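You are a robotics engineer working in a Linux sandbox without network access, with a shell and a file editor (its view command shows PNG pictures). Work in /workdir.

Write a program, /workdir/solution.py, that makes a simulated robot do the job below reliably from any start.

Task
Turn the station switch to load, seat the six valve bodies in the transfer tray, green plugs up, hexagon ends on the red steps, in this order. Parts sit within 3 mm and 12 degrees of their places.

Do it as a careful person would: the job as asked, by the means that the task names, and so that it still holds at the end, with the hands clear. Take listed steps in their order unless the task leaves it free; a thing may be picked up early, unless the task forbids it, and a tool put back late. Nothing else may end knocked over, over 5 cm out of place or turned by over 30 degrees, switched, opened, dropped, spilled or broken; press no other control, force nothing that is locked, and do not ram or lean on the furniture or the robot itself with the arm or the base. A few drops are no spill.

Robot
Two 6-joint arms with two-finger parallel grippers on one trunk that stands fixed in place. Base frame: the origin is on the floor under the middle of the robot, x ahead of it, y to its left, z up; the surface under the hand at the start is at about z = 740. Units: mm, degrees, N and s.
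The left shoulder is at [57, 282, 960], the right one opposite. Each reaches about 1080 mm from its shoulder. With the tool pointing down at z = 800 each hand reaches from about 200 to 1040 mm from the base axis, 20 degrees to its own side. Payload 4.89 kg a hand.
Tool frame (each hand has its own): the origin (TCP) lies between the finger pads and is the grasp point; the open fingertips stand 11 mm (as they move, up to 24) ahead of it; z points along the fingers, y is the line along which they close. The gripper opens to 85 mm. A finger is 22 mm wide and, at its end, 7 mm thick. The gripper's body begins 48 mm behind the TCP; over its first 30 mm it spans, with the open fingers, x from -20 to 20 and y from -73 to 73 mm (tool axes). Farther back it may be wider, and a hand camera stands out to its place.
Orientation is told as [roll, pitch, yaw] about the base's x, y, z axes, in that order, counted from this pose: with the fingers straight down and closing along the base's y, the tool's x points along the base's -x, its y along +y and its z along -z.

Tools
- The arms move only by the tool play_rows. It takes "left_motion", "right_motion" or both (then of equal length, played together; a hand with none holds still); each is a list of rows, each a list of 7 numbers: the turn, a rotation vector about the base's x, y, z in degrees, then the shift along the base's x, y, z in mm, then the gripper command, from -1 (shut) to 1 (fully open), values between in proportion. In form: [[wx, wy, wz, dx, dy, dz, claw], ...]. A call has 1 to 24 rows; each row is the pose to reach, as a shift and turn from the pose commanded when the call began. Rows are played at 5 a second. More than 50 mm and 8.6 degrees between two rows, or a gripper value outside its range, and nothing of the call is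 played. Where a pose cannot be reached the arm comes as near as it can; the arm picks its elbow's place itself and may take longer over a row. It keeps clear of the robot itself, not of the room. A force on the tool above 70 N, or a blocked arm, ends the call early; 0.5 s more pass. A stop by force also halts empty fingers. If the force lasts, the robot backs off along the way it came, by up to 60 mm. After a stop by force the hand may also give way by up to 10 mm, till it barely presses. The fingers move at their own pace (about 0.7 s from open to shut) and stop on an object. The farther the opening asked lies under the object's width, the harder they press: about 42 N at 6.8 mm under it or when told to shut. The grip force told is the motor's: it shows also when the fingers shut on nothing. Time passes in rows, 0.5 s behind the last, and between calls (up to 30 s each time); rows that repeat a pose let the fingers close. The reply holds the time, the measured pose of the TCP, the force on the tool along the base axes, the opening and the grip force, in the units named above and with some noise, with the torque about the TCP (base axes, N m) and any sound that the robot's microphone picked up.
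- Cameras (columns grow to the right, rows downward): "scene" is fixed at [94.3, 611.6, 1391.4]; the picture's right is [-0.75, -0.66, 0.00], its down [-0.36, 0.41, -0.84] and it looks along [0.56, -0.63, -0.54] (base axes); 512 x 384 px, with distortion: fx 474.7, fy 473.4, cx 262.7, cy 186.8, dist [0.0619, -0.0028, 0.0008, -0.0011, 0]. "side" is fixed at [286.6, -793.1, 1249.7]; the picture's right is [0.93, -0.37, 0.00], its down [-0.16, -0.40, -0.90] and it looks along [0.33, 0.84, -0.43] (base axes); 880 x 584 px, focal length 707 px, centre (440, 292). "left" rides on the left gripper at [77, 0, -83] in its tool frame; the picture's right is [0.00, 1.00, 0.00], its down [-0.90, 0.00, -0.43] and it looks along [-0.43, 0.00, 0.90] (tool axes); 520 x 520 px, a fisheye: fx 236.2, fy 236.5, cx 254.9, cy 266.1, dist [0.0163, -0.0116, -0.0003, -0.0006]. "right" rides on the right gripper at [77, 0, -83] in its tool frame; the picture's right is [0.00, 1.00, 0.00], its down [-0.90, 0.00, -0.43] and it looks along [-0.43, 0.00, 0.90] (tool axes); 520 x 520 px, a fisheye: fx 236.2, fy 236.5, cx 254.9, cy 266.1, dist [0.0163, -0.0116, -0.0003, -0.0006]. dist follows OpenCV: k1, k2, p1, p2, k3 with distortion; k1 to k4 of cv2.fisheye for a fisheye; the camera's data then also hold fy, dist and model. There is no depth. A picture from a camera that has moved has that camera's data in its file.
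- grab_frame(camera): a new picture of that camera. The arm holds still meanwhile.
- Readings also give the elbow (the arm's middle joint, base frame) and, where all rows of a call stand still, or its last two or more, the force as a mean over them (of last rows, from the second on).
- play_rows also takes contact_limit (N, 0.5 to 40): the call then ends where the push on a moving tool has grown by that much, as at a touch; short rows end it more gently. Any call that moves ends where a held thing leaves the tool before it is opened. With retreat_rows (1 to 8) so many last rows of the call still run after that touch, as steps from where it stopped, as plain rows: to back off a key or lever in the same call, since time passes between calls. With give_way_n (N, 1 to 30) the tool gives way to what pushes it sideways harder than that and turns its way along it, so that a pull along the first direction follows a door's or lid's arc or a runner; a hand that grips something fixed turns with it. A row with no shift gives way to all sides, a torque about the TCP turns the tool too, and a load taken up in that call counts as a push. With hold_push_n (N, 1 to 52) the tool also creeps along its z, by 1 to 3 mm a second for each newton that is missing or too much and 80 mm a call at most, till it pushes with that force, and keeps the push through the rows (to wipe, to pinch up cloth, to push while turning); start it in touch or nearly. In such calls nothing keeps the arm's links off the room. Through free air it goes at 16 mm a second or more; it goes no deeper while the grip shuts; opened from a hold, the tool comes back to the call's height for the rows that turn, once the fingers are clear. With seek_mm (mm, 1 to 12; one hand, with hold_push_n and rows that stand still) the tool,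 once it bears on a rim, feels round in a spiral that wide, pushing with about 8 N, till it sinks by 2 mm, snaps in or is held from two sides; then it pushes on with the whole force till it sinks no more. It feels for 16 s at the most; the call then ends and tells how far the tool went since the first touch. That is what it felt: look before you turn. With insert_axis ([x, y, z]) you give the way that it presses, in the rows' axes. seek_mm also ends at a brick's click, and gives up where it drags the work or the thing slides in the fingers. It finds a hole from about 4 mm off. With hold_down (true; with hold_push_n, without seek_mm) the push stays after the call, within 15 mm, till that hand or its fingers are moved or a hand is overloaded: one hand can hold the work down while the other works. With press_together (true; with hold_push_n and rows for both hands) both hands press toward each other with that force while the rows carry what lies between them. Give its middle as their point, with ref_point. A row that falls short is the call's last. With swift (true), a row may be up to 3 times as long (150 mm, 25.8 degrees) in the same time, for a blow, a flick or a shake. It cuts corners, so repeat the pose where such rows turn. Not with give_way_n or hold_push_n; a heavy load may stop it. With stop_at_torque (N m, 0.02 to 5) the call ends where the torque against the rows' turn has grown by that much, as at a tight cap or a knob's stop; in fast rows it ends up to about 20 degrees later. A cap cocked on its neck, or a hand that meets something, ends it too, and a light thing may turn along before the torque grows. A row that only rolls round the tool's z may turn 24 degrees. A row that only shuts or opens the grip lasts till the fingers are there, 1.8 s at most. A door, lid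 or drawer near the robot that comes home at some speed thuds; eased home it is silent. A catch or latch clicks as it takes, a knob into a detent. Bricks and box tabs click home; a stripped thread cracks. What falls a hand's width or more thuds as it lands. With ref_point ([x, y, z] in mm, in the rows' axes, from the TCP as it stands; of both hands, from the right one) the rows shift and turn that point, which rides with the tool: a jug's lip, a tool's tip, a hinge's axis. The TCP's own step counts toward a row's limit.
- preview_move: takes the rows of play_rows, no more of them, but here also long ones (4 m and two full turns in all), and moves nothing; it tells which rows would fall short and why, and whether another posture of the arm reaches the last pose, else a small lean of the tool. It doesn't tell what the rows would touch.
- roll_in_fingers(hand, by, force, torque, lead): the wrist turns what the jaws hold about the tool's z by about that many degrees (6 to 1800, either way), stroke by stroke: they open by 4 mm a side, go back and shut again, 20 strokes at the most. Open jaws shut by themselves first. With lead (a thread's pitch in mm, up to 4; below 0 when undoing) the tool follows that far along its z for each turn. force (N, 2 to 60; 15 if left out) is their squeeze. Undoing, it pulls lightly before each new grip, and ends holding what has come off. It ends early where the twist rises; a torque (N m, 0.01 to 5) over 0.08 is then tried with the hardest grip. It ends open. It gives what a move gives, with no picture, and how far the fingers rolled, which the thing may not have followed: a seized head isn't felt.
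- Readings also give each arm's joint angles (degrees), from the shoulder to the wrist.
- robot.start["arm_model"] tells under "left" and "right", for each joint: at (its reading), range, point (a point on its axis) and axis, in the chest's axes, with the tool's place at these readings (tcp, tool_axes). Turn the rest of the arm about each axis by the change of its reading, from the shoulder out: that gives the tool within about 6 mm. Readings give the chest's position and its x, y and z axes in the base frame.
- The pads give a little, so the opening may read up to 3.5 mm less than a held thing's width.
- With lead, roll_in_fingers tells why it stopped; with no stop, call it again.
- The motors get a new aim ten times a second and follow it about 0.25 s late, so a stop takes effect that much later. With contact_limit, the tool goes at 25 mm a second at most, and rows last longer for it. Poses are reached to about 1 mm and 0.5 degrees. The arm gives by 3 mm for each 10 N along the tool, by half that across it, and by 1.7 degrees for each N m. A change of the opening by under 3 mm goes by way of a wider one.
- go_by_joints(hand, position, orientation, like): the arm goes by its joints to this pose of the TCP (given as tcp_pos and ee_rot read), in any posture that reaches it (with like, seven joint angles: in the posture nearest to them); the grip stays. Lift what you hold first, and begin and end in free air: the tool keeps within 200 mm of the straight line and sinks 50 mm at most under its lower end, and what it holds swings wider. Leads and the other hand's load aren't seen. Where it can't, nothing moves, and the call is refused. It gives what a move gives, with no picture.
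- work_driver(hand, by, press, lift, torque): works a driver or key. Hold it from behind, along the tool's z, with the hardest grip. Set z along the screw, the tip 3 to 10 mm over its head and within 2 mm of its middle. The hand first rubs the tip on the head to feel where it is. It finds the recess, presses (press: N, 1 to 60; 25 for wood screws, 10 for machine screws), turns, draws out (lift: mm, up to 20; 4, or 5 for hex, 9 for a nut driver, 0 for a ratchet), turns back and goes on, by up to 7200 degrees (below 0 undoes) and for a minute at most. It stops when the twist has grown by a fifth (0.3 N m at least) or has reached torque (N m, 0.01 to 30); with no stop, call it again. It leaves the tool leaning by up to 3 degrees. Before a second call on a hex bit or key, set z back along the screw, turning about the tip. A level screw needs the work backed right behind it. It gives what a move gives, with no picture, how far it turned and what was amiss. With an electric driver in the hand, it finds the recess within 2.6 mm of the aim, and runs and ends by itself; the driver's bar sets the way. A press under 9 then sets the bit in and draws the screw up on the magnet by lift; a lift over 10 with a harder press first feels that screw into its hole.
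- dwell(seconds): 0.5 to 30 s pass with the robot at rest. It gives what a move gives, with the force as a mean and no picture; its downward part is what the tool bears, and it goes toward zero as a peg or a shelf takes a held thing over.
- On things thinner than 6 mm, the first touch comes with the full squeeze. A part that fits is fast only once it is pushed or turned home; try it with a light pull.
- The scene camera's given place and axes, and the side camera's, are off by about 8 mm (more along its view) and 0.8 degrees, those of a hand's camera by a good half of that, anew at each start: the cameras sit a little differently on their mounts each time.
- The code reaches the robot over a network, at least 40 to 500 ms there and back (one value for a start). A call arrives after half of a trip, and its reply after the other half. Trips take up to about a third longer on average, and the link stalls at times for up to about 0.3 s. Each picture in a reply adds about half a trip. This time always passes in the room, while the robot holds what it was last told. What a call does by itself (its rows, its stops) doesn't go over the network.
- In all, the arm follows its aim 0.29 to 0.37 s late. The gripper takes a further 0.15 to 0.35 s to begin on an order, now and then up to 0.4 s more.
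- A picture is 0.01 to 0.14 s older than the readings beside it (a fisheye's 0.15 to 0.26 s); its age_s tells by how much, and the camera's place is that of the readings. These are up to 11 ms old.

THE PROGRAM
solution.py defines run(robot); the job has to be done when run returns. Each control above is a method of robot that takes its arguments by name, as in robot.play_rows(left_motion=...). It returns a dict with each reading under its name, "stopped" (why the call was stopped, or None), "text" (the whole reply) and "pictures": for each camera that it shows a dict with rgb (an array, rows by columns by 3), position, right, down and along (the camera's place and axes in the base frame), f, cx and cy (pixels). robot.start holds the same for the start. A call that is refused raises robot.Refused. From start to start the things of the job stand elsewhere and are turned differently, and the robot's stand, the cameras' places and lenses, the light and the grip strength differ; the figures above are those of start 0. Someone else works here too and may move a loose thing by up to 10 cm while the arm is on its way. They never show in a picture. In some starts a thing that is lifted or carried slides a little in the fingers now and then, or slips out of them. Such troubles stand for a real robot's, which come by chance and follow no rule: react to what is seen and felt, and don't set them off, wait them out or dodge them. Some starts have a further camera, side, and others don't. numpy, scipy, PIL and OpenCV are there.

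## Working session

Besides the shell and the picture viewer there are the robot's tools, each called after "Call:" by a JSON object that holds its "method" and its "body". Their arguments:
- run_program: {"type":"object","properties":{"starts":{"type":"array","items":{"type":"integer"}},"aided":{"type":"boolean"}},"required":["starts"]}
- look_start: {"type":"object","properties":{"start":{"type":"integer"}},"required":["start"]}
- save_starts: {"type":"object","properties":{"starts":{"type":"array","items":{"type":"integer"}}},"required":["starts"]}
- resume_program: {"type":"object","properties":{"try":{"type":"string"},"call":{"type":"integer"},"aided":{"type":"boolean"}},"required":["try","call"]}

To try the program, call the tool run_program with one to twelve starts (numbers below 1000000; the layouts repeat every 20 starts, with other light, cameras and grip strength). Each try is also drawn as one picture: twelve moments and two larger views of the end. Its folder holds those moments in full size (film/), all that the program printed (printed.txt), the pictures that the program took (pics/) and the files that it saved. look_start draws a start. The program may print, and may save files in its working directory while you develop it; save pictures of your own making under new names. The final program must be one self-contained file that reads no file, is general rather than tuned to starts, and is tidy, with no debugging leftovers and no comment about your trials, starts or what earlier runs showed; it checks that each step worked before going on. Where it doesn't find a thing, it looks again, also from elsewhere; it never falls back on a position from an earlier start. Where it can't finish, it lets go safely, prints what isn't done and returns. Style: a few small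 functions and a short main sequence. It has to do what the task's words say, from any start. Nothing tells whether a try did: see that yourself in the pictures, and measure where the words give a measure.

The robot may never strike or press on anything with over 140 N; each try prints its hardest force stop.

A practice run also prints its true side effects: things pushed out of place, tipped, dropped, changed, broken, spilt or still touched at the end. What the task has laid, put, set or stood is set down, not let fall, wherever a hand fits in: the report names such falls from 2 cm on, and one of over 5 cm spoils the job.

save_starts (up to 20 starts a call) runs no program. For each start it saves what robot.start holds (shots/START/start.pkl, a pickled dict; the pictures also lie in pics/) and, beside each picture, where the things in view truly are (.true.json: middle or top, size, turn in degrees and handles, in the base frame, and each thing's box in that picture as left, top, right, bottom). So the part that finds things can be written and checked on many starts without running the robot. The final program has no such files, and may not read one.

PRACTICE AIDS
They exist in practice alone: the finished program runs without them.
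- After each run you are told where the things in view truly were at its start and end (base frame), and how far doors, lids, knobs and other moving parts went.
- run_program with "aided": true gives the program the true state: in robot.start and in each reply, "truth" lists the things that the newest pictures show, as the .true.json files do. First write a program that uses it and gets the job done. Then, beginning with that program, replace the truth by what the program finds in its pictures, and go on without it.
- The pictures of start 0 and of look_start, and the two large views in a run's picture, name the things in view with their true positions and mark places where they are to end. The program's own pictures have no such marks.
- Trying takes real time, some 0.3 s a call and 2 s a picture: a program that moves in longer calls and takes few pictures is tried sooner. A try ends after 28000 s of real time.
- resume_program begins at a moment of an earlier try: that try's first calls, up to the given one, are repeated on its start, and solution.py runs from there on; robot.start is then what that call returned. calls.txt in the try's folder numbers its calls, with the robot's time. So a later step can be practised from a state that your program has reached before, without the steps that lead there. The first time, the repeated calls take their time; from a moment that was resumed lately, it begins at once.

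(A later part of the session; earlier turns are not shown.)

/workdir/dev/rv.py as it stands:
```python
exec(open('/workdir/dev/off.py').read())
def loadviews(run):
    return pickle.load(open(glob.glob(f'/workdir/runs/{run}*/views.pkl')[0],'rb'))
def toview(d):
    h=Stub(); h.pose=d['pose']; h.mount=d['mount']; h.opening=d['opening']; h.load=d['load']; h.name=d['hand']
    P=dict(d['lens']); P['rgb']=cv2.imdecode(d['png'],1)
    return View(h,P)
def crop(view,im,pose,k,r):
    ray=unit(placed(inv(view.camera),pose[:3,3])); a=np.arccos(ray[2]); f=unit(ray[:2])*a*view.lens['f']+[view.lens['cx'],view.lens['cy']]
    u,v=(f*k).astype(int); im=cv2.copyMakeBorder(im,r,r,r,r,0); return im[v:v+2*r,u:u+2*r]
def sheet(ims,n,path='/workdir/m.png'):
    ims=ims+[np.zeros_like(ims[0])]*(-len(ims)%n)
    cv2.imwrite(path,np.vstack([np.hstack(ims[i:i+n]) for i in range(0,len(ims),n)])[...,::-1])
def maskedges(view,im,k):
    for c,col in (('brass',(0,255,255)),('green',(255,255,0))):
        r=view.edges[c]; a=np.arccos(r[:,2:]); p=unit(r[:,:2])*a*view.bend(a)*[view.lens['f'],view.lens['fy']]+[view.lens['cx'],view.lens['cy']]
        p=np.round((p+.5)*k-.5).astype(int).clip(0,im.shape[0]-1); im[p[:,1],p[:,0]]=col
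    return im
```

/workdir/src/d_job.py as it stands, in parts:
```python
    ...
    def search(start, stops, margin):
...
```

```bash
cd /workdir && cat src/a_shapes.py src/b_vision.py
```

```text
"""Turn the station switch to LOAD, then seat the six valve bodies in the transfer tray.

Everything is found with the hand cameras, by fitting the outlines of known shapes to colour edges.
Poses are 4 x 4 matrices; units are mm, degrees and N.
"""
import contextlib
import functools
import itertools
from collections import namedtuple

import cv2
import numpy as np
from scipy.spatial import ConvexHull
from scipy.spatial.transform import Rotation

inv = np.linalg.inv
norm = np.linalg.norm


class Trouble(Exception):
    """A step did not work out."""


# ---------------------------------------------------------------- poses

def shift(x=0.0, y=0.0, z=0.0):
    pose = np.eye(4)
    pose[:3, 3] = x, y, z
    return pose


def turn(x=0.0, y=0.0, z=0.0):
    pose = np.eye(4)
    pose[:3, :3] = cv2.Rodrigues(np.radians([x, y, z]))[0]
    return pose


def nudged(pose, step):
    """The pose shifted by step[:3] and turned about its own origin by step[3:], along the outer axes."""
    moved = turn(*step[3:]) @ pose
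    moved[:3, 3] = pose[:3, 3] + step[:3]
    return moved


def step_between(start, end):
    spin = Rotation.from_matrix(end[:3, :3] @ start[:3, :3].T).as_rotvec(degrees=True)
    return np.r_[end[:3, 3] - start[:3, 3], spin]


def alike(a, b, mm, degrees):
    step = step_between(a, b)
    return norm(step[:3]) < mm and norm(step[3:]) < degrees


def placed(pose, points):
    return points @ pose[:3, :3].T + pose[:3, 3]


def unit(vectors):
    return vectors / (norm(vectors, axis=-1, keepdims=True) + 1e-12)


def apart(a, b):
    return norm(a[:2, 3] - b[:2, 3])


def upright(pose):
    return pose[2, 2] > 0.98


# ---------------------------------------------------------------- shapes, each a set of convex parts

def box(xs, ys, zs):
    return np.array(list(itertools.product(xs, ys, zs)), float)


def rings(*profile, corners=16):
    """Points on circles about the x axis, from (x, radius) pairs."""
    angles = np.arange(corners) * 2 * np.pi / corners
    return np.array([(x, r * np.cos(a), r * np.sin(a)) for x, r in profile for a in angles])


def post(x, y, *profile):
    """Like rings, about an upright axis through (x, y)."""
    return rings(*profile, corners=12)[:, [1, 2, 0]] + [x, y, 0]


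def slab(half_width, *corners):
    """A polygon of (y, z) corners drawn out along x, as points along its rim."""
    rim = [np.linspace(a, b, 1 + int(norm(np.subtract(a, b)) / 9), endpoint=False)
           for a, b in zip(corners, corners[1:] + corners[:1])]
    return np.array([(x, y, z) for y, z in np.vstack(rim) for x in (-half_width, 0, half_width)])


TABLE = 740.0
DOWN = turn(y=180)

# Valve: origin in the middle of the bore, x from the hexagon to the round end, z towards the plug.
PLUG = post(6.1, 0, (34.3, 8.3), (37.1, 8.3), (37.9, 7.5))
STEM = post(6.1, 0, (10, 8.4), (34.3, 8.4))
BARREL = rings((-13.8, 14), (-10.8, 17.8), (-3.2, 20.3), (26.6, 20.6), corners=20)
HEXAGON = np.vstack([rings((-26.6, 17.5)), rings((-25.1, 20.7), (-13.8, 20.7), corners=6)])
VALVE = {"brass": [HEXAGON, BARREL, STEM, PLUG], "green": [PLUG]}
VALVE_BULK = [rings((-27, 21.5), (0, 21.5), (27, 21.5), corners=12), post(6.1, 0, (20, 9), (38, 9))]
UPRIGHT = shift(z=21)
LEANING = [UPRIGHT @ turn(x=roll) for roll in (13, -13)]  # let go like this, a valve rights itself
TOPPLED = [*(UPRIGHT @ turn(x=roll) for roll in (60, -60, 112, -112)),
           *(shift(z=27) @ turn(y=pitch) for pitch in (90, -90))]

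# Tray: origin on the table. A seat is the pose of a valve in its pocket, hexagon outwards on the red step.
SEATS = [turn(z=row) @ shift(x, -36.6, 31) @ turn(z=90) for row in (0, 180) for x in (-75.8, 0, 75.8)]
STEPS = {"step": [placed(seat, box((-27.8, -12.9), (-21.8, 21.8), (-21, -19.5))) for seat in SEATS]}
TRAY = {**STEPS, "green": [placed(seat, PLUG) for seat in SEATS]}
POCKET_MOUTHS = [placed(seat, box((-27.8, 27.8), (-21.8, 21.8), [-12.3])) for seat in SEATS]
TRAY_BULK = [box((-122, 122), (-80, 80), (0, 10)), box((-118, 118), (-70, 70), (0, 19))]

# Switch box: origin on the table under the knob. On its face x runs down the slope and z into the box.
FACE = shift(z=56) @ turn(y=-32) @ DOWN
RUN_LAMP, LOAD_LAMP = (placed(FACE, post(0, y, (0, 7.2), (-2, 7.2))) for y in (58, -58))
STRIPE = placed(FACE, box((-125, 40), (83.5, 90), [0]))
BOX = {"bright": [RUN_LAMP], "red": [STRIPE]}
BOX_BULK = [np.vstack([placed(FACE, box((-132, 47), (-93, 93), [0])), box((-40, 112), (-93, 93), [0])]),
            placed(FACE, post(0, 0, (0, 24), (-25, 24)))]
RUN_ANGLE, LOAD_ANGLE = -40, 40

# Instruction board: origin in the middle of its lower edge. On its sheet x runs upwards and y to the left.
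SHEET = turn(y=-63)
BOARD = {"brass": [placed(SHEET @ shift(up, -right), box((-17, 17), (-13, 13), [0]))
                   for up in (45.3, 92.6) for right in (52, 100.4, 148.3)]
         + [placed(SHEET @ shift(up, left) @ turn(z=-29), box((-35, 35), (-12, 12), [0]))
            for up, left in ((72.4, 53.5), (83.4, 99.1), (92.6, 146.4))]}
BOARD_PRINT = [placed(SHEET @ shift(up, left), box((0, 94), (0, 106), [0]))
               for up in (18, 112, 206) for left in (-212, -106, 0, 106)]
BOARD_BULK = [np.vstack([placed(SHEET, box((0, 300), (-212, 212), [0])), box([195], (-212, 212), [0])])]

# The robot's own trunk and shoulders, in the base frame.
TRUNK_BULK = [box((-200, 130), (-520, 520), (0, 1150))]

# Hand, in the tool's frame.
HAND_BODY = [slab(20, (-20, -47), (20, -47), (40, -80), (-40, -80)),
             slab(38, (-38, -95), (38, -95), (38, -190), (-38, -190)),
             box((-56, -32), (-18, 0, 18), (-80, -100, -120)),
             np.array([(x, y, z) for x, z in ((66, -88), (78, -83), (90, -78), (100, -100), (77, -112), (55, -112))
                       for y in (-14, 0, 14)], float)]


def fingertip(opening):
    """How far the fingertips stand ahead of the grasp point."""
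    return np.interp(opening, [9, 42, 62.5, 85], [24, 22.2, 18.4, 11])


@functools.lru_cache
def fingers(opening):
    y, z = opening / 2, fingertip(opening)
    pad = slab(11, (y, z), (y + 7.5, z), (y + 13, z - 7), (y + 13, z - 38), (y, z - 38))
    links = slab(15, (y, z - 38), (y + 13, z - 38), (y + 32, z - 43), (72, -76), (60, -86), (8, -70))
    return [part * [1, side, 1] for part in (pad, links) for side in (1, -1)]


# ---------------------------------------------------------------- pictures

# How far a fit may move a pose: along x, y and z, and about them.
ON_TABLE = np.array([30, 30, 0, 0, 0, 30.0])
ANYHOW = np.array([30, 30, 8, 15, 15, 30.0])
IN_GRIP = np.array([8, 0, 4, 0, 20, 0.0])
NEARLY = np.array([1, 1, 0, 0, 0, 0.5])
ON_MOUNT = np.array([5, 5, 5, 1, 1, 1.0])

# The pixels by which a colour ends short of its thing's outline.
INSET = {"brass": 0.35, "green": 0.15, "red": 0.3, "step": 0.3, "bright": 0}

# How well a fitted valve explains its pictures.
CLEARLY, WELL, PASSABLY = 0.74, 0.62, 0.45

Found = namedtuple("Found", "score pose")


def colours(rgb, seen):
    """For each colour: its name, its strength in each pixel, and the least strength that counts."""
    red, green, blue = cv2.split(cv2.GaussianBlur(rgb.astype(np.float32), (0, 0), 0.6))
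    cast = np.clip(np.median((green / (blue + 1))[seen]) / 0.97, 0.93, 1.12)
    yellow = green - cast * blue
    yield "brass", yellow, 6 + 0.12 * green
    yield "green", np.minimum(green - red, 2.5 * yellow), 14 + 0.2 * green
    yield "red", red + blue - 2 * green, 25
    yield "bright", np.maximum(red, green), 0.7 * np.percentile(green[seen], 70)


def colour_edges(strength, floor):
    """Where a colour is, and the points of its outline to a fraction of a pixel."""
    level = strength - np.maximum(0.5 * cv2.dilate(strength, np.ones((5, 5), np.uint8)), floor)
    points = []
    for a, b, (du, dv) in ((level[:, :-1], level[:, 1:], (1, 0)), (level[:-1], level[1:], (0, 1))):
        v, u = np.nonzero((a > 0) != (b > 0))
        part = a[v, u] / (a[v, u] - b[v, u])
        points.append(np.c_[u + part * du, v + part * dv])
    return level > 0, np.vstack(points)


def without_holes(mask, largest):
    _, labels, stats, _ = cv2.connectedComponentsWithStats((~mask).astype(np.uint8), connectivity=4)
    return mask | (stats[labels, cv2.CC_STAT_AREA] < largest)


def outline_gap(rays, parts):
    """The angle by which each ray misses the nearest convex part, negative inside; in the camera's frame."""
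    gaps = []
    for points in parts:
        ahead = unit(points.sum(0))
        mirror = unit(ahead + [0, 0, 1])
        flat = (points - 2 * np.outer(points @ mirror, mirror))[:, :2] / (points @ ahead)[:, None]
        order = cv2.convexHull(flat.astype(np.float32), returnPoints=False)[:, 0]
        gaps.append((unit(np.cross(points[np.roll(order, -1)], points[order])) @ rays.T).max(0))
    return np.min(gaps, 0)


class View:
    """One picture of a hand's fisheye camera, taken apart into colours."""

    def __init__(self, hand, picture):
        self.hand, self.lens, self.tool = hand, picture, hand.pose
        self.rays = self.rays_at(np.dstack(np.indices(picture["rgb"].shape[:2])[::-1]))
        self.hidden = self.covered(self.tool, fingers(round(hand.opening)) + HAND_BODY[:1], 3)
        self.hidden |= self.rays[..., 2] < 0.49
        self.masks, self.edges = {"hidden": self.hidden}, {}
        for colour, strength, floor in colours(picture["rgb"], ~self.hidden):
            mask, points = colour_edges(strength, floor)
            self.masks[colour] = without_holes(mask, 1200)
            inner = cv2.erode(self.masks[colour].astype(np.uint8), np.ones((3, 3))) > 0
            if colour == "red":
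                inner |= cv2.dilate(self.masks["brass"].astype(np.uint8), np.ones((5, 5))) > 0
            spots = tuple(np.round(points).astype(int).T[::-1])
            self.edges[colour] = self.rays_at(points[~(self.hidden | inner)[spots]])
        self.masks["step"], self.edges["step"] = self.masks["red"], self.edges["red"]

    @property
    def camera(self):
        return self.tool @ self.hand.mount

    def bend(self, angle):
        return 1 + angle ** 2 * np.polyval(self.lens["dist"][::-1], angle ** 2)

    def rays_at(self, pixels):
        flat = (pixels - np.array([self.lens["cx"], self.lens["cy"]])) / [self.lens["f"], self.lens["fy"]]
        angle = bent = np.minimum(norm(flat, axis=-1, keepdims=True), 1.3)
        for _ in range(3):
            angle = bent / self.bend(angle)
        return np.concatenate([unit(flat) * np.sin(angle), np.cos(angle)], -1)

    def shows(self, colour, points):
        """Whether the picture has this colour at these points of the room."""
        ray = unit(placed(inv(self.camera), points))
        angle = np.minimum(np.arccos(ray[..., 2:]), 1.3)
        flat = unit(ray[..., :2]) * angle * self.bend(angle)
        pixels = np.round(flat * [self.lens["f"], self.lens["fy"]] + [self.lens["cx"], self.lens["cy"]]).astype(int)
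        u, v = np.moveaxis(np.clip(pixels, 0, np.array(self.hidden.shape[::-1]) - 1), -1, 0)
        return self.masks[colour][v, u]

    def range_to(self, pose):
        return norm(pose[:3, 3] - self.camera[:3, 3])

    def commands(self, valve):
        """Whether a valve at this pose would be in plain sight: not hidden, not far, and not at a grazing angle."""
        near = self.range_to(valve) < min(600, 2 * (self.camera[2, 3] - TABLE))
        return near and self.shows("hidden", placed(valve, VALVE_BULK[0])).mean() < 0.25

    def gap(self, rays, pose, parts):
        """Pixels from these rays to the outline of the parts at this pose."""
        local = inv(self.camera) @ pose
        return self.lens["f"] * outline_gap(rays, [placed(local, part) for part in parts])

    def covered(self, pose, parts, margin):
        points = placed(pose, np.vstack(parts))
        mask = self.around(self.rays, points.mean(0), 20 + norm(points - points.mean(0), axis=1).max())
        mask[mask] = self.gap(self.rays[mask], pose, parts) < margin
        return mask

    def covered_by_valves(self, valves, margin):
        masks = [self.covered(valve, VALVE["brass"], margin) for valve in valves]
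        return np.any([np.zeros_like(self.hidden)] + masks, 0)

    def hit(self, rays, height):
        """Where rays come down to this height."""
        camera = self.camera
        rays = rays @ camera[:3, :3].T
        return camera[:3, 3] + rays * ((height - camera[2, 3]) / np.minimum(rays[..., 2], -0.05))[..., None]

    def around(self, rays, point, radius):
        """Which rays pass within this radius of a point."""
        local = placed(inv(self.camera), point)
        return rays @ local > (np.sqrt(local @ local - radius ** 2) if norm(local) > radius else -np.inf)

    def blobs(self, colour):
        _, _, stats, centres = cv2.connectedComponentsWithStats(self.masks[colour].astype(np.uint8))
        return self.rays_at(centres[1:][stats[1:, cv2.CC_STAT_AREA] >= 5])


# ---------------------------------------------------------------- fitting shapes to pictures

def solve(misses, slack, reach):
    """The step, of about the size of slack, that brings most misses to zero; far misses count less and less."""
    free = np.nonzero(slack)[0]
    step, springs = np.zeros(len(slack)), np.diag(slack[free] ** -2.0)
    for scale in np.geomspace(reach, 0.9, 9):
        miss = misses(step)
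        slopes = np.array([(misses(step + 0.05 * probe) - miss) / 0.05 for probe in np.eye(len(slack))[free]])
        weighted = slopes / (1 + (miss / scale) ** 2) ** 2
        step[free] -= np.linalg.solve(weighted @ slopes.T + springs, weighted @ miss + springs @ step[free])
    return step


def matcher(shape, views, pose, reach):
    """A function that tells, for any pose of the shape, how far the edges near this pose miss its outline."""
    def gap(view, rays, at, colour):
        miss = view.gap(rays, at, shape[colour])
        return INSET[colour] + (np.maximum(miss, view.gap(rays, at, POCKET_MOUTHS)) if colour == "step" else miss)

    near = [(view, view.edges[colour][abs(gap(view, view.edges[colour], pose, colour)) < 2.5 * reach], colour)
            for view in views for colour in shape]
    return lambda at: np.concatenate([gap(view, rays, at, colour) for view, rays, colour in near])


def fit(shape, views, pose, slack=ON_TABLE, reach=5, axes=np.eye(4)):
    """The pose near this one at which the shape's outline lies on the pictures' edges; slack is along the axes."""
    misses = matcher(shape, views, pose, reach)
    local = inv(axes) @ pose
    return axes @ nudged(local, solve(lambda step: misses(axes @ nudged(local, step)), slack, reach))


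def anchored(view, rays, anchor, attitude, yaws):
    """Poses on the table, one for each ray and yaw, that put a point of the shape on the ray."""
    turned = np.array([shift(z=TABLE) @ turn(z=yaw) @ attitude for yaw in yaws])
    points = turned[:, :3, :3] @ anchor + turned[:, :3, 3]
    poses = np.tile(turned, (len(rays), 1, 1, 1))
    poses[..., :3, 3] += view.hit(rays, points[0, 2])[:, None] - points
    return poses.reshape(-1, 4, 4)


def overlap(view, shape, poses, scale):
    """For each pose, how many of the shape's parts, scaled about their middles, lie on their colour."""
    total = np.zeros(len(poses))
    for colour, parts in shape.items():
        for part in parts:
            points = part.mean(0) + scale * (part - part.mean(0))[::1 + len(part) // 16]
            total += view.shows(colour, points @ poses[:, :3, :3].transpose(0, 2, 1) + poses[:, None, :3, 3]).mean(1)
    return total


def contrast(view, shape, poses):
    """For each pose, how many of the shape's parts show as patches of their own."""
    return overlap(view, shape, poses, 0.5) - overlap(view, shape, poses, 1.6)


def stands_out(view, colour, part, pose):
    return contrast(view, {colour: [part]}, pose[None])[0] > 0.3


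def refit(shape, views, pose, slack):
    """Like fit, with only those parts of the shape that show in all pictures."""
    showing = {colour: [part for part in parts if all(stands_out(view, colour, part, pose) for view in views)]
               for colour, parts in shape.items()}
    showing = {colour: parts for colour, parts in showing.items() if parts}
    return fit(showing, views, pose, slack, reach=2) if showing else pose


def within_reach(points):
    return (abs(points[..., 0] - 750) < 500) & (abs(points[..., 1]) < 750)


def locate(view, shape, yaws, least):
    """The pose of a thing on the table of which at least so many coloured parts show, or None."""
    poses = np.vstack([anchored(view, view.blobs(colour), part.mean(0), np.eye(4), yaws)
                       for colour, parts in shape.items() for part in parts])
    poses = poses[within_reach(poses[:, :3, 3])]
    if not len(poses):
        return None
    pose = fit(shape, [view], poses[contrast(view, shape, poses).argmax()], reach=3)
    return pose if contrast(view, shape, pose[None])[0] >= least else None


def likeness(view, pose):
    """How well a valve at this pose explains the picture: about 1 if it does, under 0.6 if it hardly does."""
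    near = view.around(view.rays, pose[:3, 3], 48) & ~view.hidden
    rays, brass, green = view.rays[near], view.masks["brass"][near], view.masks["green"][near]
    gap = view.gap(rays, pose, VALVE["brass"]) + INSET["brass"]
    plug = view.gap(rays, pose, [PLUG]) < 0
    if (view.camera[:3, 3] - pose[:3, 3]) @ pose[:3, 2] < 0:
        plug &= view.gap(rays, pose, [HEXAGON, BARREL, STEM]) > 0
    inside, rim = gap < 0, abs(gap) < 2
    whole = np.pi * (26 * view.lens["f"] / view.range_to(pose)) ** 2
    if inside.sum() < 0.3 * whole:
        return 0.0
    wrong_plug = (plug != green)[gap < 2].sum() / max(plug.sum(), 0.05 * whole)
    return brass[inside].mean() - (brass != inside)[rim].mean() - 0.25 * min(wrong_plug, 2)


def shows_plug(view, valve):
    """Whether the plug of a valve at this pose shows, as far as the hand does not hide it."""
    return overlap(view, {"green": [PLUG], "hidden": [PLUG]}, valve[None], 0.6)[0] > 0.3


def best_of(found):
    return max(found, key=lambda one: one.score)


def fit_valve(views, guess, slack=ON_TABLE, axes=np.eye(4)):
    pose = fit(VALVE, views, guess, slack, 1200 / views[0].range_to(guess), axes)
    return Found(np.mean([likeness(view, pose) for view in views]), pose)


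def rough_likeness(views, poses):
    return sum(overlap(view, {"brass": [HEXAGON, BARREL, BARREL, STEM]}, poses, 0.95)
               + 0.5 * overlap(view, {"green": [PLUG]}, poses, 0.6) for view in views)


def unlike(poses, scores, count, degrees):
    """The best few poses that are turned differently from each other."""
    chosen = []
    for pose in poses[np.argsort(-scores)]:
        if len(chosen) < count and not any(alike(pose, other, np.inf, degrees) for other in chosen):
            chosen.append(pose)
    return chosen


def upright_valve_at(view, ray):
    """The best fit of an upright valve on the table whose barrel lies on this ray."""
    yaws = range(0, 360, 15)
    middle = view.hit(ray, TABLE + 21)
    plugs = view.blobs("green")
    poses = np.vstack([anchored(view, ray[None], np.array([5.0, 0, 2]), UPRIGHT, yaws),
                       anchored(view, plugs[view.around(plugs, middle, 50)], PLUG.mean(0), UPRIGHT, yaws)])
    scores = rough_likeness([view], poses) - 0.1 * np.maximum(norm(middle - poses[:, :3, 3], axis=1) - 16, 0)
    return best_of(fit_valve([view], guess) for guess in unlike(poses, scores, 3, 55))


def sunk(poses):
    """How far valves at these poses would reach into the table."""
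    heights = poses[..., 2, :3] @ np.vstack(VALVE_BULK).T + poses[..., 2, 3:]
    return np.maximum(TABLE - 2 - heights.min(-1), 0)


def climbed(score, middle):
    """Many poses, scattered about the middle at first, after each has climbed uphill by random steps."""
    def shaken(poses, mm, degrees):
        turns = Rotation.from_rotvec(chance.normal(0, degrees, (len(poses), 3)), degrees=True).as_matrix()
        moved = poses.copy()
        moved[:, :3, :3] = turns @ poses[:, :3, :3]
        moved[:, :3, 3] += chance.normal(0, mm, (len(poses), 3))
        return moved

    chance = np.random.default_rng(0)
    poses = shaken(np.tile(middle, (400, 1, 1)), 10, 180)
    scores = score(poses)
    for mm in np.geomspace(8, 0.7, 70):
        tried = shaken(poses, mm, 3 * mm)
        better = (marks := score(tried)) > scores
        poses[better], scores[better] = tried[better], marks[better]
    return poses


def any_valve_near(views, place, others):
    """The best fit of a valve that lies anyhow near this place, clear of the others."""
    def score(poses):
        astray = np.maximum(norm(poses[:, :2, 3] - place[:2, 3], axis=1) - 35, 0)
        crowded = sum(np.maximum(40 - norm(poses[:, :3, 3] - other[:3, 3], axis=1), 0) for other in others)
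        borrowed = sum(overlap(view, {"others": [HEXAGON, BARREL, STEM]}, poses, 0.95) for view in views)
        return rough_likeness(views, poses) - 0.6 * borrowed - 0.1 * (astray + crowded + sunk(poses))

    def merit(valve):
        on_outline = abs(misses(valve.pose)) < 1
        return valve.score + on_outline.sum() / (1 + len(on_outline)) - 0.05 * sunk(valve.pose)

    def fitted(poses):
        return [fit_valve(views, guess, ANYHOW) for guess in unlike(poses, score(poses), 8, 30)]

    for view in views:
        view.masks["others"] = view.covered_by_valves(others, 0)
    guesses = climbed(score, shift(*place[:2, 3], TABLE + 30))
    misses = matcher(VALVE, views, guesses[score(guesses).argmax()], 12)
    best = max(fitted(guesses), key=merit)
    turned = np.array([best.pose @ turn(z=flip) @ turn(x=roll) for flip in (0, 180) for roll in range(0, 360, 20)])
    return max([best] + fitted(turned), key=merit)


def find_valves(view, blanked):
    """An upright valve fitted to each thick patch of brass in plain sight, outside the blanked pixels."""
    spots = view.hit(view.rays, TABLE + 21)
    mm_per_pixel = norm(spots - view.camera[:3, 3], axis=-1) / view.lens["f"]
    _, patches = cv2.connectedComponents((view.masks["brass"] & ~blanked).astype(np.uint8))
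    brass = ~np.isin(patches, np.r_[0, np.unique(patches[~within_reach(spots)])])
    found = []
    for _ in range(12):
        thickness = cv2.distanceTransform(brass.astype(np.uint8), cv2.DIST_L2, 5) * mm_per_pixel
        peak = np.unravel_index(thickness.argmax(), thickness.shape)
        if thickness[peak] < 11:
            break
        brass &= ~view.around(view.rays, spots[peak], 22)
        if view.commands(shift(*spots[peak])):
            valve = upright_valve_at(view, view.rays[peak])
            found.append(valve if valve.score > CLEARLY else Found(0, shift(*spots[peak])))
            brass &= ~view.covered(valve.pose, VALVE["brass"], 1)
    return found
```

```bash
cd /workdir && cat src/c_arms.py; cat dev/log.py; cat dev/edit.py; cat dev/judge.py; cat dev/sum.sh; ls runs | tail -20
```

```text
# ---------------------------------------------------------------- arms

Posture = namedtuple("Posture", "neutral wrist stretch")
Grasp = namedtuple("Grasp", "effort width pose")  # pose: the tool's, in the valve's frame

WRIST_RADII = (60, 65, 90)  # around the three wrist joints, from the hand inwards


def opened(width):
    """The opening with which the fingers pass over so wide a part; the widest still fits between two seats."""
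    return min(width + 14, 62)


class Hand:
    """One arm with its gripper and camera. The measured pose scatters about the aim, from which moves are counted."""

    def __init__(self, robot, name):
        self.robot, self.name, self.side = robot, name, 1 if name == "left" else -1
        self.shoulder = np.add(robot.start["chest position"], [60, 420 * self.side, 0])
        self.rest = shift(420, 560 * self.side, 1100) @ DOWN
        self.claw, self.load, self.held_width = 1.0, None, 0  # load: the held valve's pose in the tool's frame
        self.read(robot.start)
        self.aim = self.pose
        lens, camera = robot.start["pictures"][name], np.eye(4)
        camera[:3] = np.c_[lens["right"], lens["down"], lens["along"], lens["position"]]
        self.mount = inv(self.pose) @ camera

    def read(self, reply):
        roll, pitch, yaw = reply[self.name + "_ee_rot"]
        self.pose = shift(*reply[self.name + "_tcp_pos"]) @ turn(z=yaw) @ turn(y=pitch) @ turn(x=roll) @ DOWN
        self.opening = reply[self.name + "_width"]
        if self.load is not None and self.opening < self.held_width - 8:
            self.load = None
            raise Trouble("the valve slipped out of the fingers")

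    def play(self, steps, **options):
        """Play rows; tells why the arm stopped early, if it did."""
        rows = [[float(value) for value in (*step[3:], *step[:3], self.claw)] for step in steps]
        try:
            reply = self.robot.play_rows(**{self.name + "_motion": rows}, **options)
        except self.robot.Refused as refusal:
            raise Trouble(refusal) from None
        self.aim = nudged(self.aim, steps[-1])
        try:
            self.read(reply)
        finally:
            error = step_between(self.aim, self.pose)
            lost = reply["stopped"] or "hold_push_n" in options or norm(error) > 6
            self.aim = nudged(self.aim, error * (1 if lost else 0.2))
        return reply["stopped"]

    def follow(self, poses):
        for first in range(0, len(poses), 22):
            batch = poses[first:first + 22]
            if self.play([step_between(self.aim, pose) for pose in batch]) or not alike(self.pose, batch[-1], 12, 4):
                self.read(self.robot.dwell(seconds=1))
                self.aim = self.pose
                raise Trouble("the arm was held up")

    def slide(self, goal, row=25, **options):
        """Shift straight to the goal's place without turning."""
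        step = np.r_[goal[:3, 3] - self.aim[:3, 3], 0, 0, 0]
        count = min(1 + int(norm(step) / row), 24)
        return self.play([step * n / count for n in range(1, count + 1)], **options)

    def feel(self, goal, row=8, limit=8):
        """Like slide, but slowly, and only until something is touched."""
        return self.slide(goal, row, contact_limit=limit)

    def press(self):
        """Sink until the hand bears lightly on something."""
        self.play([np.zeros(6)] * 15, hold_push_n=4.5, insert_axis=[0, 0, -1])

    def back_off(self):
        """Rise clear of everything that stands on the table."""
        if (missing := TABLE + 115 - self.pose[2, 3]) > 5:
            self.slide(shift(z=missing) @ self.pose)

    def settle(self, goal):
        self.follow(self.glide(self.aim, goal))

    def grip(self, opening):
        claw = float(np.clip((opening - 42.5) / 43, -1, 1))
        if claw != self.claw:
            self.claw = claw
            self.play([np.zeros(6)])

    @property
    def grasp(self):
        return Grasp(0, self.held_width, inv(self.load))

    def release(self):
        self.load = None
        self.grip(opened(self.held_width))

    def look(self):
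        self.read(self.robot.dwell(seconds=0.5))
        return View(self, self.robot.grab_frame(camera=self.name)["pictures"][self.name])

    def posture(self, tool):
        """The tool's pose with the last joint at zero, the three wrist joints, and how far the arm is stretched."""
        axis = unit(tool[:3, 2])
        last = tool[:3, 3] - 242 * axis
        x, y, _ = last - self.shoulder
        pan = np.arctan2(y, x) + self.side * np.arcsin(134 / max(np.hypot(x, y), 150))
        across = np.array([-np.sin(pan), np.cos(pan), 0])
        back = unit(np.cross(across, axis))
        middle = last + 100 * back
        first = middle + 134 * self.side * across
        neutral = np.eye(4)
        neutral[:3] = np.c_[back, np.cross(axis, back), axis, tool[:3, 3]]
        return Posture(neutral, np.array([last, middle, first]), norm(first - self.shoulder))

    def glide(self, start, goal):
        """Poses a row apart, along a straight line, that keep the last joint within its range."""
        rolls = [roll_of(self.posture(pose), pose) for pose in (start, goal)]

        def at(part):
            return self.posture(start + part * (goal - start)).neutral @ turn(z=np.interp(part, [0, 1], rolls))

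        probes = [at(part) for part in np.linspace(0, 1, 9)]
        rows = 8 * max(max(norm(step[:3]) / 40, norm(step[3:]) / 7) for step in map(step_between, probes, probes[1:]))
        return [at(part) for part in np.linspace(0, 1, 2 + int(rows))[1:]]

    def meets_other_arm(self, posture):
        """Whether the wrist comes near the other shoulder, or the other hand at its rest."""
        points = np.vstack([posture.wrist, posture.neutral[:3, 3]])[:, :2] * [1, -1]
        return norm(points - self.shoulder[:2], axis=1).min() < 300 or (points[:, 1] * self.side).max() > 380

    def room(self, tool, parts, obstacles, floor=TABLE):
        """The gap between the obstacles and the hand with these fingers and load; negative if out of reach."""
        posture = self.posture(tool)
        if not 250 < posture.stretch < 805 or abs(roll_of(posture, tool)) > 171 or self.meets_other_arm(posture):
            return -np.inf
        points = np.vstack([posture.wrist, placed(tool, np.vstack(HAND_BODY + parts))])
        gaps = np.minimum(gaps_to(obstacles, points), points[:, 2] - floor)
        return min((gaps[:3] - WRIST_RADII).min(), gaps[3:].min())

    def travel_room(self, tool, obstacles):
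        load = [] if self.load is None else [placed(self.load, part) for part in VALVE_BULK]
        return self.room(tool, fingers(round(self.opening)) + load, obstacles, floor=TABLE + 65)


def roll_of(posture, tool):
    """The angle of the last joint."""
    along, across, _ = tool[:3, 0] @ posture.neutral[:3, :3]
    return np.degrees(np.arctan2(across, along))


# ---------------------------------------------------------------- the workplace

def faces_of(pose, parts):
    """Obstacles: for each convex part, the planes that bound it."""
    return [np.unique(ConvexHull(part).equations.round(4), axis=0) @ inv(pose) for part in parts]


def gaps_to(obstacles, points):
    """How far each point is from the nearest obstacle, negative inside."""
    return np.min([(faces[:, :3] @ points.T + faces[:, 3:]).max(0) for faces in obstacles], 0)


class Bench:
    """The two hands, and where things were last seen."""

    def __init__(self, robot):
        self.hands = self.right, self.left = Hand(robot, "right"), Hand(robot, "left")
        self.tray = self.box = self.board = None
        self.seated, self.loose, self.unclear = [], [], []  # valves; of the unclear ones only the place is known
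        self.misses = []  # poses of the tool at which picking up went wrong

    @property
    def valves(self):
        return self.seated + self.loose + self.unclear

    @property
    def seats(self):
        return [self.tray @ seat for seat in SEATS]

    def enter(self, valve):
        in_place = any(alike(valve, seat, 2.6, 7) for seat in self.seats)
        (self.seated if in_place else self.loose).append(valve)

    def obstacles(self, without=None):
        things = [(shift(), TRUNK_BULK), (self.tray, TRAY_BULK), (self.box, BOX_BULK), (self.board, BOARD_BULK)]
        things += [(valve, VALVE_BULK) for valve in self.valves if valve is not without]
        return [faces for pose, parts in things if pose is not None for faces in faces_of(pose, parts)]

    def over_tray(self, pose):
        return bool(np.all(abs((inv(self.tray) @ pose)[:2, 3]) < [140, 98]))

    def open_seats(self, without=None):
        """The empty seats; a row that has been begun is filled first."""
        rows = self.seats[:3], self.seats[3:]
        others = [valve for valve in self.valves if valve is not without]
        rows = [[seat for seat in row if all(apart(seat, other) > 60 for other in others)] for row in rows]
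        return min(rows, key=lambda row: len(row) or 4) if len(rows[0]) != len(rows[1]) else rows[0] + rows[1]

    def free_spots(self, without=None):
        """Places on the table with room around them, those near the middle first."""
        spots = box(range(480, 840, 40), range(-440, 300, 40), [TABLE])
        gaps = gaps_to(self.obstacles(without), spots + [0, 0, 10])
        costs = norm(spots[:, :2] - [620, -60], axis=1) + 8 * np.maximum(110 - gaps, 0)
        return [shift(*spots[n]) for n in np.argsort(costs)[:6] if gaps[n] > 50]

    def go(self, hand, goal):
        """Move the hand to the goal by the lowest way that is clear of everything."""
        obstacles = self.obstacles()
        margin = np.clip(min(hand.travel_room(end, obstacles) for end in (hand.aim, goal)) - 2, 0, 15)
        detours = [[shift(600, y, 1020) @ DOWN] for y in (150 * hand.side, hand.aim[1, 3], goal[1, 3])]
        for via, height in itertools.product([[], *detours, detours[1] + detours[2]], (0, 920, 990, 1070)):
            ends = [shift(z=max(height - pose[2, 3], 0)) @ pose for pose in (hand.aim, goal)]
            stops = [hand.aim, ends[0], *via, ends[1], goal]
            path = [pose for a, b in zip(stops, stops[1:]) if not np.allclose(a, b) for pose in hand.glide(a, b)]
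            if all(hand.travel_room(pose, obstacles) > margin for pose in path):
                return hand.follow(path)
        raise Trouble("there is no clear way for the hand")

    def park(self, hand):
        if not alike(hand.pose, hand.rest, 20, 10):
            self.go(hand, hand.rest)

    def travel(self, hand, goal):
        self.park(self.left if hand is self.right else self.right)
        self.go(hand, goal)

    def look_at(self, hand, place, bearing=0, aside=0):
        """A picture of a place from above or from a little aside, as steep and near as the arm can come."""
        hand.grip(85)
        obstacles = self.obstacles()
        x, y, _ = place[:3, 3] - hand.shoulder
        outward = shift(*place[:2, 3], TABLE) @ turn(z=np.degrees(np.arctan2(y, x)))
        stands = itertools.product(range(0, 50, 8), (150, 190, 230, 300))
        for tilt, distance in sorted(stands, key=lambda stand: 3 * stand[0] + stand[1]):
            tool = outward @ turn(y=-tilt) @ turn(z=bearing) @ DOWN @ shift(-50, aside, -distance)
            if hand.travel_room(tool, obstacles) > 15:
                self.travel(hand, tool)
                return hand.look()
        raise Trouble("a place cannot be looked at from close by")

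    def overviews(self, hand):
        """Pictures of the table from one high place after another."""
        hand.grip(85)
        for x, y, tilt in ((620, 170, 10), (740, 350, 15), (720, 0, 20), (520, 380, 0), (520, 0, 0), (640, -200, 15)):
            self.travel(hand, shift(x, y * hand.side, 1070) @ turn(y=-tilt) @ DOWN)
            yield hand.look()




# ================= development logging
import pickle, time, traceback
np.set_printoptions(precision=1, suppress=True, linewidth=200)
LOG = dict(n=0, calls=0, t=0, truth=None, views=[], bench=None)
def _yaw(T): return np.degrees(np.arctan2(T[1, 0], T[0, 0]))
def _fmt(T): return f"({T[0,3]:.1f},{T[1,3]:.1f},{T[2,3]:.1f} y{_yaw(T):.1f} t{np.degrees(np.arccos(np.clip(abs(T[2,2]),0,1))) if T[2,2]<-.45 and 0 else np.degrees(np.arccos(np.clip(T[2,2],-1,1))):.1f})"
def _tv(T):
    if not LOG['truth']: return ''
    c = placed(T, np.array([0, 0, 8.5])); V = [t for t in LOG['truth'] if 'valve' in t['name']]
    if not V: return ''
    t = min(V, key=lambda t: norm(c - t['centre']))
    return f" err{c - t['centre']} dy{(_yaw(T) - t['yaw'] + 180) % 360 - 180:.1f} tt{t['tilt']}"
_f = []
def say(*a):
    if not _f: _f.append(open('log.txt', 'w'))
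    print(f"[{LOG['t']:.0f}s c{LOG['calls']} p{LOG['n']}]", *a, flush=True, file=_f[0])
class Spy:
    def __init__(s, r): s.r = r; s.start = r.start; s.Refused = r.Refused
    def __getattr__(s, k):
        def f(**kw):
            r = getattr(s.r, k)(**kw); LOG['calls'] += 1; LOG['t'] = r.get('time', LOG['t'])
            if k == 'play_rows': LOG['text'] = r['text']
            if k == 'grab_frame': LOG['truth'] = r.get('truth')
            heard = [l for l in r['text'].split('\n') if 'heard' in l]
            if r.get('stopped') or heard:
                h = 'left' if 'left_motion' in kw else 'right'
                say('   ', k, 'feel' if 'contact_limit' in kw else '', (r.get('stopped') or '')[:110], heard or '', r[h + '_tcp_pos'], 'F', r[h + '_ft_force'], 'w', r[h + '_width'], r[h + '_grip_force'])
            return r
        return f
_look = Hand.look
def look(self):
    v = _look(self); b = LOG['bench']
    LOG['views'].append(dict(hand=self.name, pose=self.pose, mount=self.mount, opening=self.opening, load=self.load, call=LOG['calls'], truth=LOG['truth'],
        lens={k: x for k, x in v.lens.items() if k != 'rgb'}, png=cv2.imencode('.png', v.lens['rgb'])[1], tray=b.tray, box=b.box, board=b.board,
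        loose=list(b.loose), seated=list(b.seated), unclear=list(b.unclear)))
    LOG['n'] += 1
    return v
Hand.look = look
_binit = Bench.__init__
def binit(self, r): _binit(self, r); LOG['bench'] = self
Bench.__init__ = binit
def wrapf(name, after):
    f = globals().get(name)
    if f is None: return
    def g(*a, **k):
        t0 = time.process_time(); old = [getattr(x, 'load', None) for x in a]
        try: r = f(*a, **k)
        except Trouble as e:
            say(name, 'TROUBLE', e); raise
        s = after(r, a, old)
        if s is not None: say(name, s, f'cpu {time.process_time() - t0:.1f}')
        return r
    globals()[name] = g
def _tray():
    b = LOG['bench']; t = [t for t in LOG['truth'] or [] if 'tray' in t['name']]
    return _fmt(b.tray) + (f" true {t[0]['centre'][:2]} {t[0]['yaw']}" if t else '')
_lst = lambda L: ' '.join(f'{_fmt(v)}{_tv(v)}' for v in L)
wrapf('find_station', lambda r, a, o: f"tray {_tray()} box {_fmt(a[0].box)} board {_fmt(a[0].board)}")
wrapf('calibrate', lambda r, a, o: f"{a[1].name} mount {a[1].mount[:3,3]} tray {_tray()}")
wrapf('turn_switch', lambda r, a, o: f"box {_fmt(a[0].box)}")
wrapf('take_stock', lambda r, a, o: f'seated {len(a[0].seated)} unclear {[p[:2,3].round().tolist() for p in a[0].unclear]} loose ' + _lst(a[0].loose))
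wrapf('check_tray', lambda r, a, o: f"tray {_tray()} seated " + ' '.join(f"{min((step_between(np.eye(4), inv(a[0].tray @ s) @ v) for s in SEATS), key=norm)}" for v in a[0].seated + list(filter(a[0].over_tray, a[0].loose))) + f" n{len(a[0].seated)}")
wrapf('plan', lambda r, a, o: 'NONE' if r is None else f"{r.hand.name} valve {_fmt(r.valve)} grasp w{r.grasp.width} x{(r.grasp.pose @ [0,0,15,1])[0]:.0f} cost{r.cost:.0f} tilt{np.degrees(np.arccos(np.clip(-(r.valve @ r.grasp.pose)[2,2],-1,1))):.0f} -> {_fmt(r.target)}")
wrapf('pick_up', lambda r, a, o: f"width {a[1].opening}")
wrapf('check_grip', lambda r, a, o: f"fit {step_between(o[0], inv(a[0].pose) @ (q := fit_valve([a[1]], a[0].pose @ o[0], IN_GRIP, a[0].pose)).pose)} {q.score:.2f} w{a[0].opening} change {step_between(o[0], a[0].load)} like {likeness(a[1], a[0].pose @ a[0].load):.2f}{_tv(a[0].pose @ a[0].load)}")
_follow = Hand.follow
def follow(self, poses):
    try: _follow(self, poses)
    except Trouble as e:
        if 'held' in str(e): say('HELDUP', self.name, self.pose[:3, 3], 'miss', step_between(poses[-1], self.pose), len(poses), 'roll', round(roll_of(self.posture(self.pose), self.pose)), 'stretch', round(self.posture(self.pose).stretch), LOG['text'][:700].replace('\n', ' | '))
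        raise
Hand.follow = follow
_press = Hand.press
def press(self):
    _press(self); b = LOG['bench']; v = self.pose @ self.load; seat = min((b.tray @ s for s in SEATS), key=lambda s: apart(s, v))
    say('    press', step_between(np.eye(4), inv(seat) @ v) if b.over_tray(v) else _fmt(v), 'w', self.opening)
Hand.press = press
wrapf('survey', lambda r, a, o: None)
wrapf('put_aside', lambda r, a, o: 'ASIDE')
wrapf('set_down', lambda r, a, o: f"tray {_tray()}")
def _any(r, a, o):
    LOG['views'][-1]['search'] = (a[1], a[2], tuple(r))
    return f"at {a[1][:2,3]} score {r.score:.2f} {_lst([r.pose])} each {[round(float(likeness(v, r.pose)), 2) for v in a[0]]}"
wrapf('any_valve_near', _any)
_run = run
def run(robot):
    try: _run(Spy(robot))
    except Exception: traceback.print_exc(); raise
    finally:
        say('end cpu', round(time.process_time())); pickle.dump(LOG['views'], open('views.pkl', 'wb'))
def edit(p, *pairs):
    s=open(p).read()
    for a,b in pairs:
        if isinstance(a,tuple):
            i=s.index(a[0]); j=s.index(a[1],i) if a[1] else len(s); s=s[:i]+b+s[j:]
        else:
            assert a in s,(p,a); s=s.replace(a,b)
    open(p,'w').write(s)
import sys,re,numpy as np
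# lines: "start tx ty tyaw | x y z yaw ; ..." or the raw "truly, at the end" text
for line in sys.stdin:
    if not line.strip(): continue
    name,rest=line.split(':',1); N=np.array(re.findall(r'-?\d+\.?\d*',rest),float); tx,ty,ta=N[:3]; V=N[3:].reshape(-1,4)
    c,s=np.cos(np.radians(ta)),np.sin(np.radians(ta))
    S=[(tx+c*k*x-s*k*-36.6,ty+s*k*x+c*k*-36.6,779,ta+90+(180 if k<0 else 0)) for k in(1,-1) for x in(-75.8,0,75.8)]
    S=np.array(S); idx=[np.linalg.norm(S[:,:3]-v[:3],axis=1).argmin() for v in V]
    d=np.linalg.norm(S[idx,:3]-V[:,:3],axis=1); a=abs((S[idx,3]-V[:,3]+180)%360-180)
    print(name,'OK ' if len(set(idx))==6 and d.max()<3 and a.max()<12 else 'BAD','mm',d.round(1),'deg',a.round())
#!/bin/sh
# troubles and searches of the runs that match
for d in /workdir/runs/$1*; do echo "== ${d##*/}"; grep -E "${2:-any_valve|TROUBLE|DROP|stopped|HELDUP|NONE}" $d/log.txt | grep -vE "on purpose|slipped out" | sed 's/any_valve_near//; s/play_rows//; s/; the commanded pose[^[]*//; s/cpu.*//; s/ each .*//; s/^\[[0-9]*s /[/; s/  */ /g; s/stopped in row//; s/the held thing left the tool/SLIP/; s/ F \[.*//' | cut -c1-${3:-150}; done
023_start18
023_start19
023_start22
023_start53
024_start12
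024_start19
024_start20
024_start21
024_start23
024_start24
025_start1000
025_start1021
025_start1042
025_start1063
025_start1084
025_start1105
025_start1126
025_start1147
025_start1168
025_start1189
```

```bash
cd /workdir && grep -h "check_grip" runs/025_*/log.txt | python3 -c "
import sys,re,numpy as np
rows=[]
for l in sys.stdin:
    m=re.search(r'fit \[(.*?)\] (\S+) w(\S+) change \[(.*?)\] like (\S+)',l)
    if not m: continue
    f=np.array(m[1].split(),float); c=np.array(m[4].split(),float)
    rows.append((float(m[2])-float(m[5]),float(m[2]),float(m[5]),float(m[3]),f[0],f[2],f[4],abs(c).max()))
rows.sort(reverse=True)
print(len(rows))
for r in rows[:45]: print(' '.join(f'{x:6.2f}' for x in r))
R=np.array(rows); print(np.percentile(R[:,1],[0,5,25,50,75,100]))
print([tuple(r) for r in R[R[:,1]<0.66].round(2)])
"
```

```text
165
  0.55   0.80   0.25  42.00   1.20   3.10  -4.30   0.00
  0.54   0.86   0.32  42.30   0.90   2.60  -4.60   0.00
  0.53   0.89   0.36  42.30   0.20   3.20  -4.80   0.00
  0.53   0.86   0.33  42.30   0.90   2.80  -4.60   0.00
  0.51   0.85   0.34  42.10   0.60   2.40  -4.60   0.00
  0.50   0.81   0.31  42.30   1.10   2.20  -4.70   0.00
  0.49   0.83   0.34  42.30   0.80   2.70  -4.70   0.00
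  0.48   0.83   0.35  42.10   1.50   1.50  -4.40   0.00
  0.44   0.85   0.41  42.10  -0.10   3.20  -4.10   0.00
  0.39   0.76   0.37  42.20   0.40   3.40   3.70   0.00
  0.38   0.69   0.31  42.00   0.30   2.70  -4.70   0.00
  0.37   0.72   0.35  41.70   0.60   3.20  -2.80   0.00
  0.37   0.82   0.45  42.20   1.00   1.30  -3.00   0.00
  0.36   0.72   0.36  41.70   0.40   2.90  -3.90   0.00
  0.36   0.70   0.34  41.70   0.40   3.20  -3.60   0.00
  0.35   0.70   0.35  41.70   0.50   3.10  -3.60   0.00
  0.31   0.78   0.47  42.20   0.20   2.20  -3.10   0.00
  0.31   0.74   0.43  42.10   0.60   2.60  -4.00   0.00
  0.29   0.58   0.29  17.20  -4.50   4.60 -11.40   0.00
  0.28   0.74   0.46  42.10   0.50   2.40  -4.40   0.00
  0.27   0.73   0.46  42.10   0.50   2.50  -4.30   0.00
  0.26   0.72   0.46  42.10   0.50   2.70  -4.10   0.00
  0.23   0.83   0.60  53.50   1.90  -2.70  -1.70   0.00
  0.23   0.62   0.39  17.20  -3.50   3.80  -9.40   0.00
  0.22   0.82   0.60  53.50   1.90  -2.70  -1.70   0.00
  0.21   0.61   0.40  17.20  -3.20   3.80  -8.10   0.00
  0.21   0.59   0.38  17.20  -3.70   3.90 -10.20   0.00
  0.19   0.62   0.43  17.20  -2.60   3.20  -6.80   0.00
  0.18   0.80   0.62  41.80   1.00   0.30  -0.30   0.00
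  0.16   0.79   0.63  16.90   2.60  -2.30   1.80   0.00
  0.16   0.76   0.60  42.20   1.10   0.40   0.20   0.00
  0.16   0.64   0.48  17.60  -1.80   2.60  -4.50   0.00
  0.16   0.69   0.53  42.20  -0.30   1.50  -0.00   0.00
  0.15   0.86   0.71  16.90   2.20  -2.30   1.20   0.00
  0.15   0.60   0.45  17.20  -2.70   2.90  -8.30   0.00
  0.14   0.86   0.72  41.80   0.80  -0.00  -1.00   0.00
  0.14   0.81   0.67  53.40   0.70  -1.40  -3.10   0.00
  0.14   0.82   0.68  42.00  -0.80   1.30  -0.70   0.00
  0.13   0.84   0.71  41.80   1.30  -0.50  -1.10   0.00
  0.13   0.83   0.70  41.80  -0.20   1.00  -0.70   0.00
  0.13   0.82   0.69  42.10   0.60   0.50  -0.10   0.00
  0.13   0.79   0.66  42.00   0.60   0.50  -0.00   0.00
  0.13   0.79   0.66  41.60   0.90   0.20   0.00   0.00
  0.13   0.78   0.65  42.20  -0.10   1.20  -0.40   0.00
  0.12   0.80   0.68  41.90   0.90   0.00  -0.40   0.00
[0.52  0.612 0.7   0.74  0.81  0.89 ]
[(np.float64(0.29), np.float64(0.58), np.float64(0.29), np.float64(17.2), np.float64(-4.5), np.float64(4.6), np.float64(-11.4), np.float64(0.0)), (np.float64(0.23), np.float64(0.62), np.float64(0.39), np.float64(17.2), np.float64(-3.5), np.float64(3.8), np.float64(-9.4), np.float64(0.0)), (np.float64(0.21), np.float64(0.61), np.float64(0.4), np.float64(17.2), np.float64(-3.2), np.float64(3.8), np.float64(-8.1), np.float64(0.0)), (np.float64(0.21), np.float64(0.59), np.float64(0.38), np.float64(17.2), np.float64(-3.7), np.float64(3.9), np.float64(-10.2), np.float64(0.0)), (np.float64(0.19), np.float64(0.62), np.float64(0.43), np.float64(17.2), np.float64(-2.6), np.float64(3.2), np.float64(-6.8), np.float64(0.0)), (np.float64(0.16), np.float64(0.64), np.float64(0.48), np.float64(17.6), np.float64(-1.8), np.float64(2.6), np.float64(-4.5), np.float64(0.0)), (np.float64(0.15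), np.float64(0.6), np.float64(0.45), np.float64(17.2), np.float64(-2.7), np.float64(2.9), np.float64(-8.3), np.float64(0.0)), (np.float64(0.11), np.float64(0.52), np.float64(0.41), np.float64(17.2), np.float64(-0.3), np.float64(0.5), np.float64(-7.0), np.float64(0.0)), (np.float64(0.11), np.float64(0.64), np.float64(0.53), np.float64(42.2), np.float64(0.0), np.float64(2.0), np.float64(1.1), np.float64(0.0)), (np.float64(0.1), np.float64(0.65), np.float64(0.55), np.float64(17.6), np.float64(-1.0), np.float64(1.7), np.float64(-4.5), np.float64(0.0)), (np.float64(0.09), np.float64(0.62), np.float64(0.53), np.float64(41.9), np.float64(-1.1), np.float64(1.8), np.float64(-0.1), np.float64(0.0)), (np.float64(0.08), np.float64(0.56), np.float64(0.48), np.float64(41.9), np.float64(0.5), np.float64(0.5), np.float64(-0.6), np.float64(0.0)), (np.float64(0.08), np.float64(0.64), np.float64(0.56), np.float64(42.0), np.float64(0.4), np.float64(0.9), np.float64(-0.1), np.float64(0.0)), (np.float64(0.08), np.float64(0.61), np.float64(0.53), np.float64(41.9), np.float64(0.3), np.float64(0.7), np.float64(-0.4), np.float64(0.0)), (np.float64(0.06), np.float64(0.64), np.float64(0.58), np.float64(17.6), np.float64(0.2), np.float64(0.9), np.float64(0.8), np.float64(0.0)), (np.float64(0.05), np.float64(0.64), np.float64(0.59), np.float64(42.1), np.float64(0.6), np.float64(0.0), np.float64(-0.5), np.float64(0.0)), (np.float64(0.05), np.float64(0.56), np.float64(0.51), np.float64(41.9), np.float64(0.6), np.float64(0.5), np.float64(-0.4), np.float64(0.0)), (np.float64(0.05), np.float64(0.61), np.float64(0.56), np.float64(17.6), np.float64(0.4), np.float64(-0.1), np.float64(6.0), np.float64(0.0)), (np.float64(0.03), np.float64(0.65), np.float64(0.62), np.float64(41.7), np.float64(-0.2), np.float64(0.7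), np.float64(-0.5), np.float64(0.0)), (np.float64(0.02), np.float64(0.64), np.float64(0.62), np.float64(42.0), np.float64(0.4), np.float64(0.4), np.float64(-0.6), np.float64(0.0)), (np.float64(0.0), np.float64(0.62), np.float64(0.62), np.float64(42.1), np.float64(0.2), np.float64(0.0), np.float64(0.3), np.float64(0.0))]
```

```bash
cd /workdir && cat dev/t21.py; ls dev; nproc
```

```text
exec(open('dev/rv.py').read())
import sys
ims=[]
for a in sys.argv[1:]:
    run,ns=a.split(':'); D=pickle.load(open(f'runs/{run}/views.pkl','rb'))
    for n in map(int,ns.split(',')):
        n%=len(D); d=D[n]; v=toview(d); nx=D[min(n+1,len(D)-1)]
        P=[(p,VALVE['brass'],(255,0,255)) for p in list(nx['loose'])+[e['search'][2][1] for e in D[n:n+3] if 'search' in e]]
        if d['load'] is not None: P+=[(d['pose']@d['load'],VALVE['brass'],(0,255,255))]
        im=draw(v,P)[:440].copy(); cv2.putText(im,str(n),(5,25),0,.9,(255,255,0),2); ims.append(im)
sheet(ims,4)
base.py
cam.py
corr.npy
drop.py
e1.py
e2.py
e20.py
e21.py
e22.py
e23.py
e24.py
e25.py
e26.py
e27.py
e28.py
e29.py
e3.py
e30.py
e31.py
e32.py
e4.py
e5.py
e6.py
e7.py
e8.py
e9.py
edit.py
fit_tray.py
fit_valve.py
judge.py
log.py
off.py
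rv.py
src_v1
sum.sh
t1.py
t10.py
t11.py
t12.py
t13.py
t14.py
t15.pkl
t15.py
t16.py
t17.py
t18.py
t19.py
t2.py
t20.py
t21.py
t22.py
t23.py
t24.py
t25.pkl
t25.py
t26.py
t27.py
t28.pkl
t28.py
t29.py
t3.py
t30.py
t31.py
t4.py
t5.py
t6.py
t7.py
t8.py
t9.py
2
```

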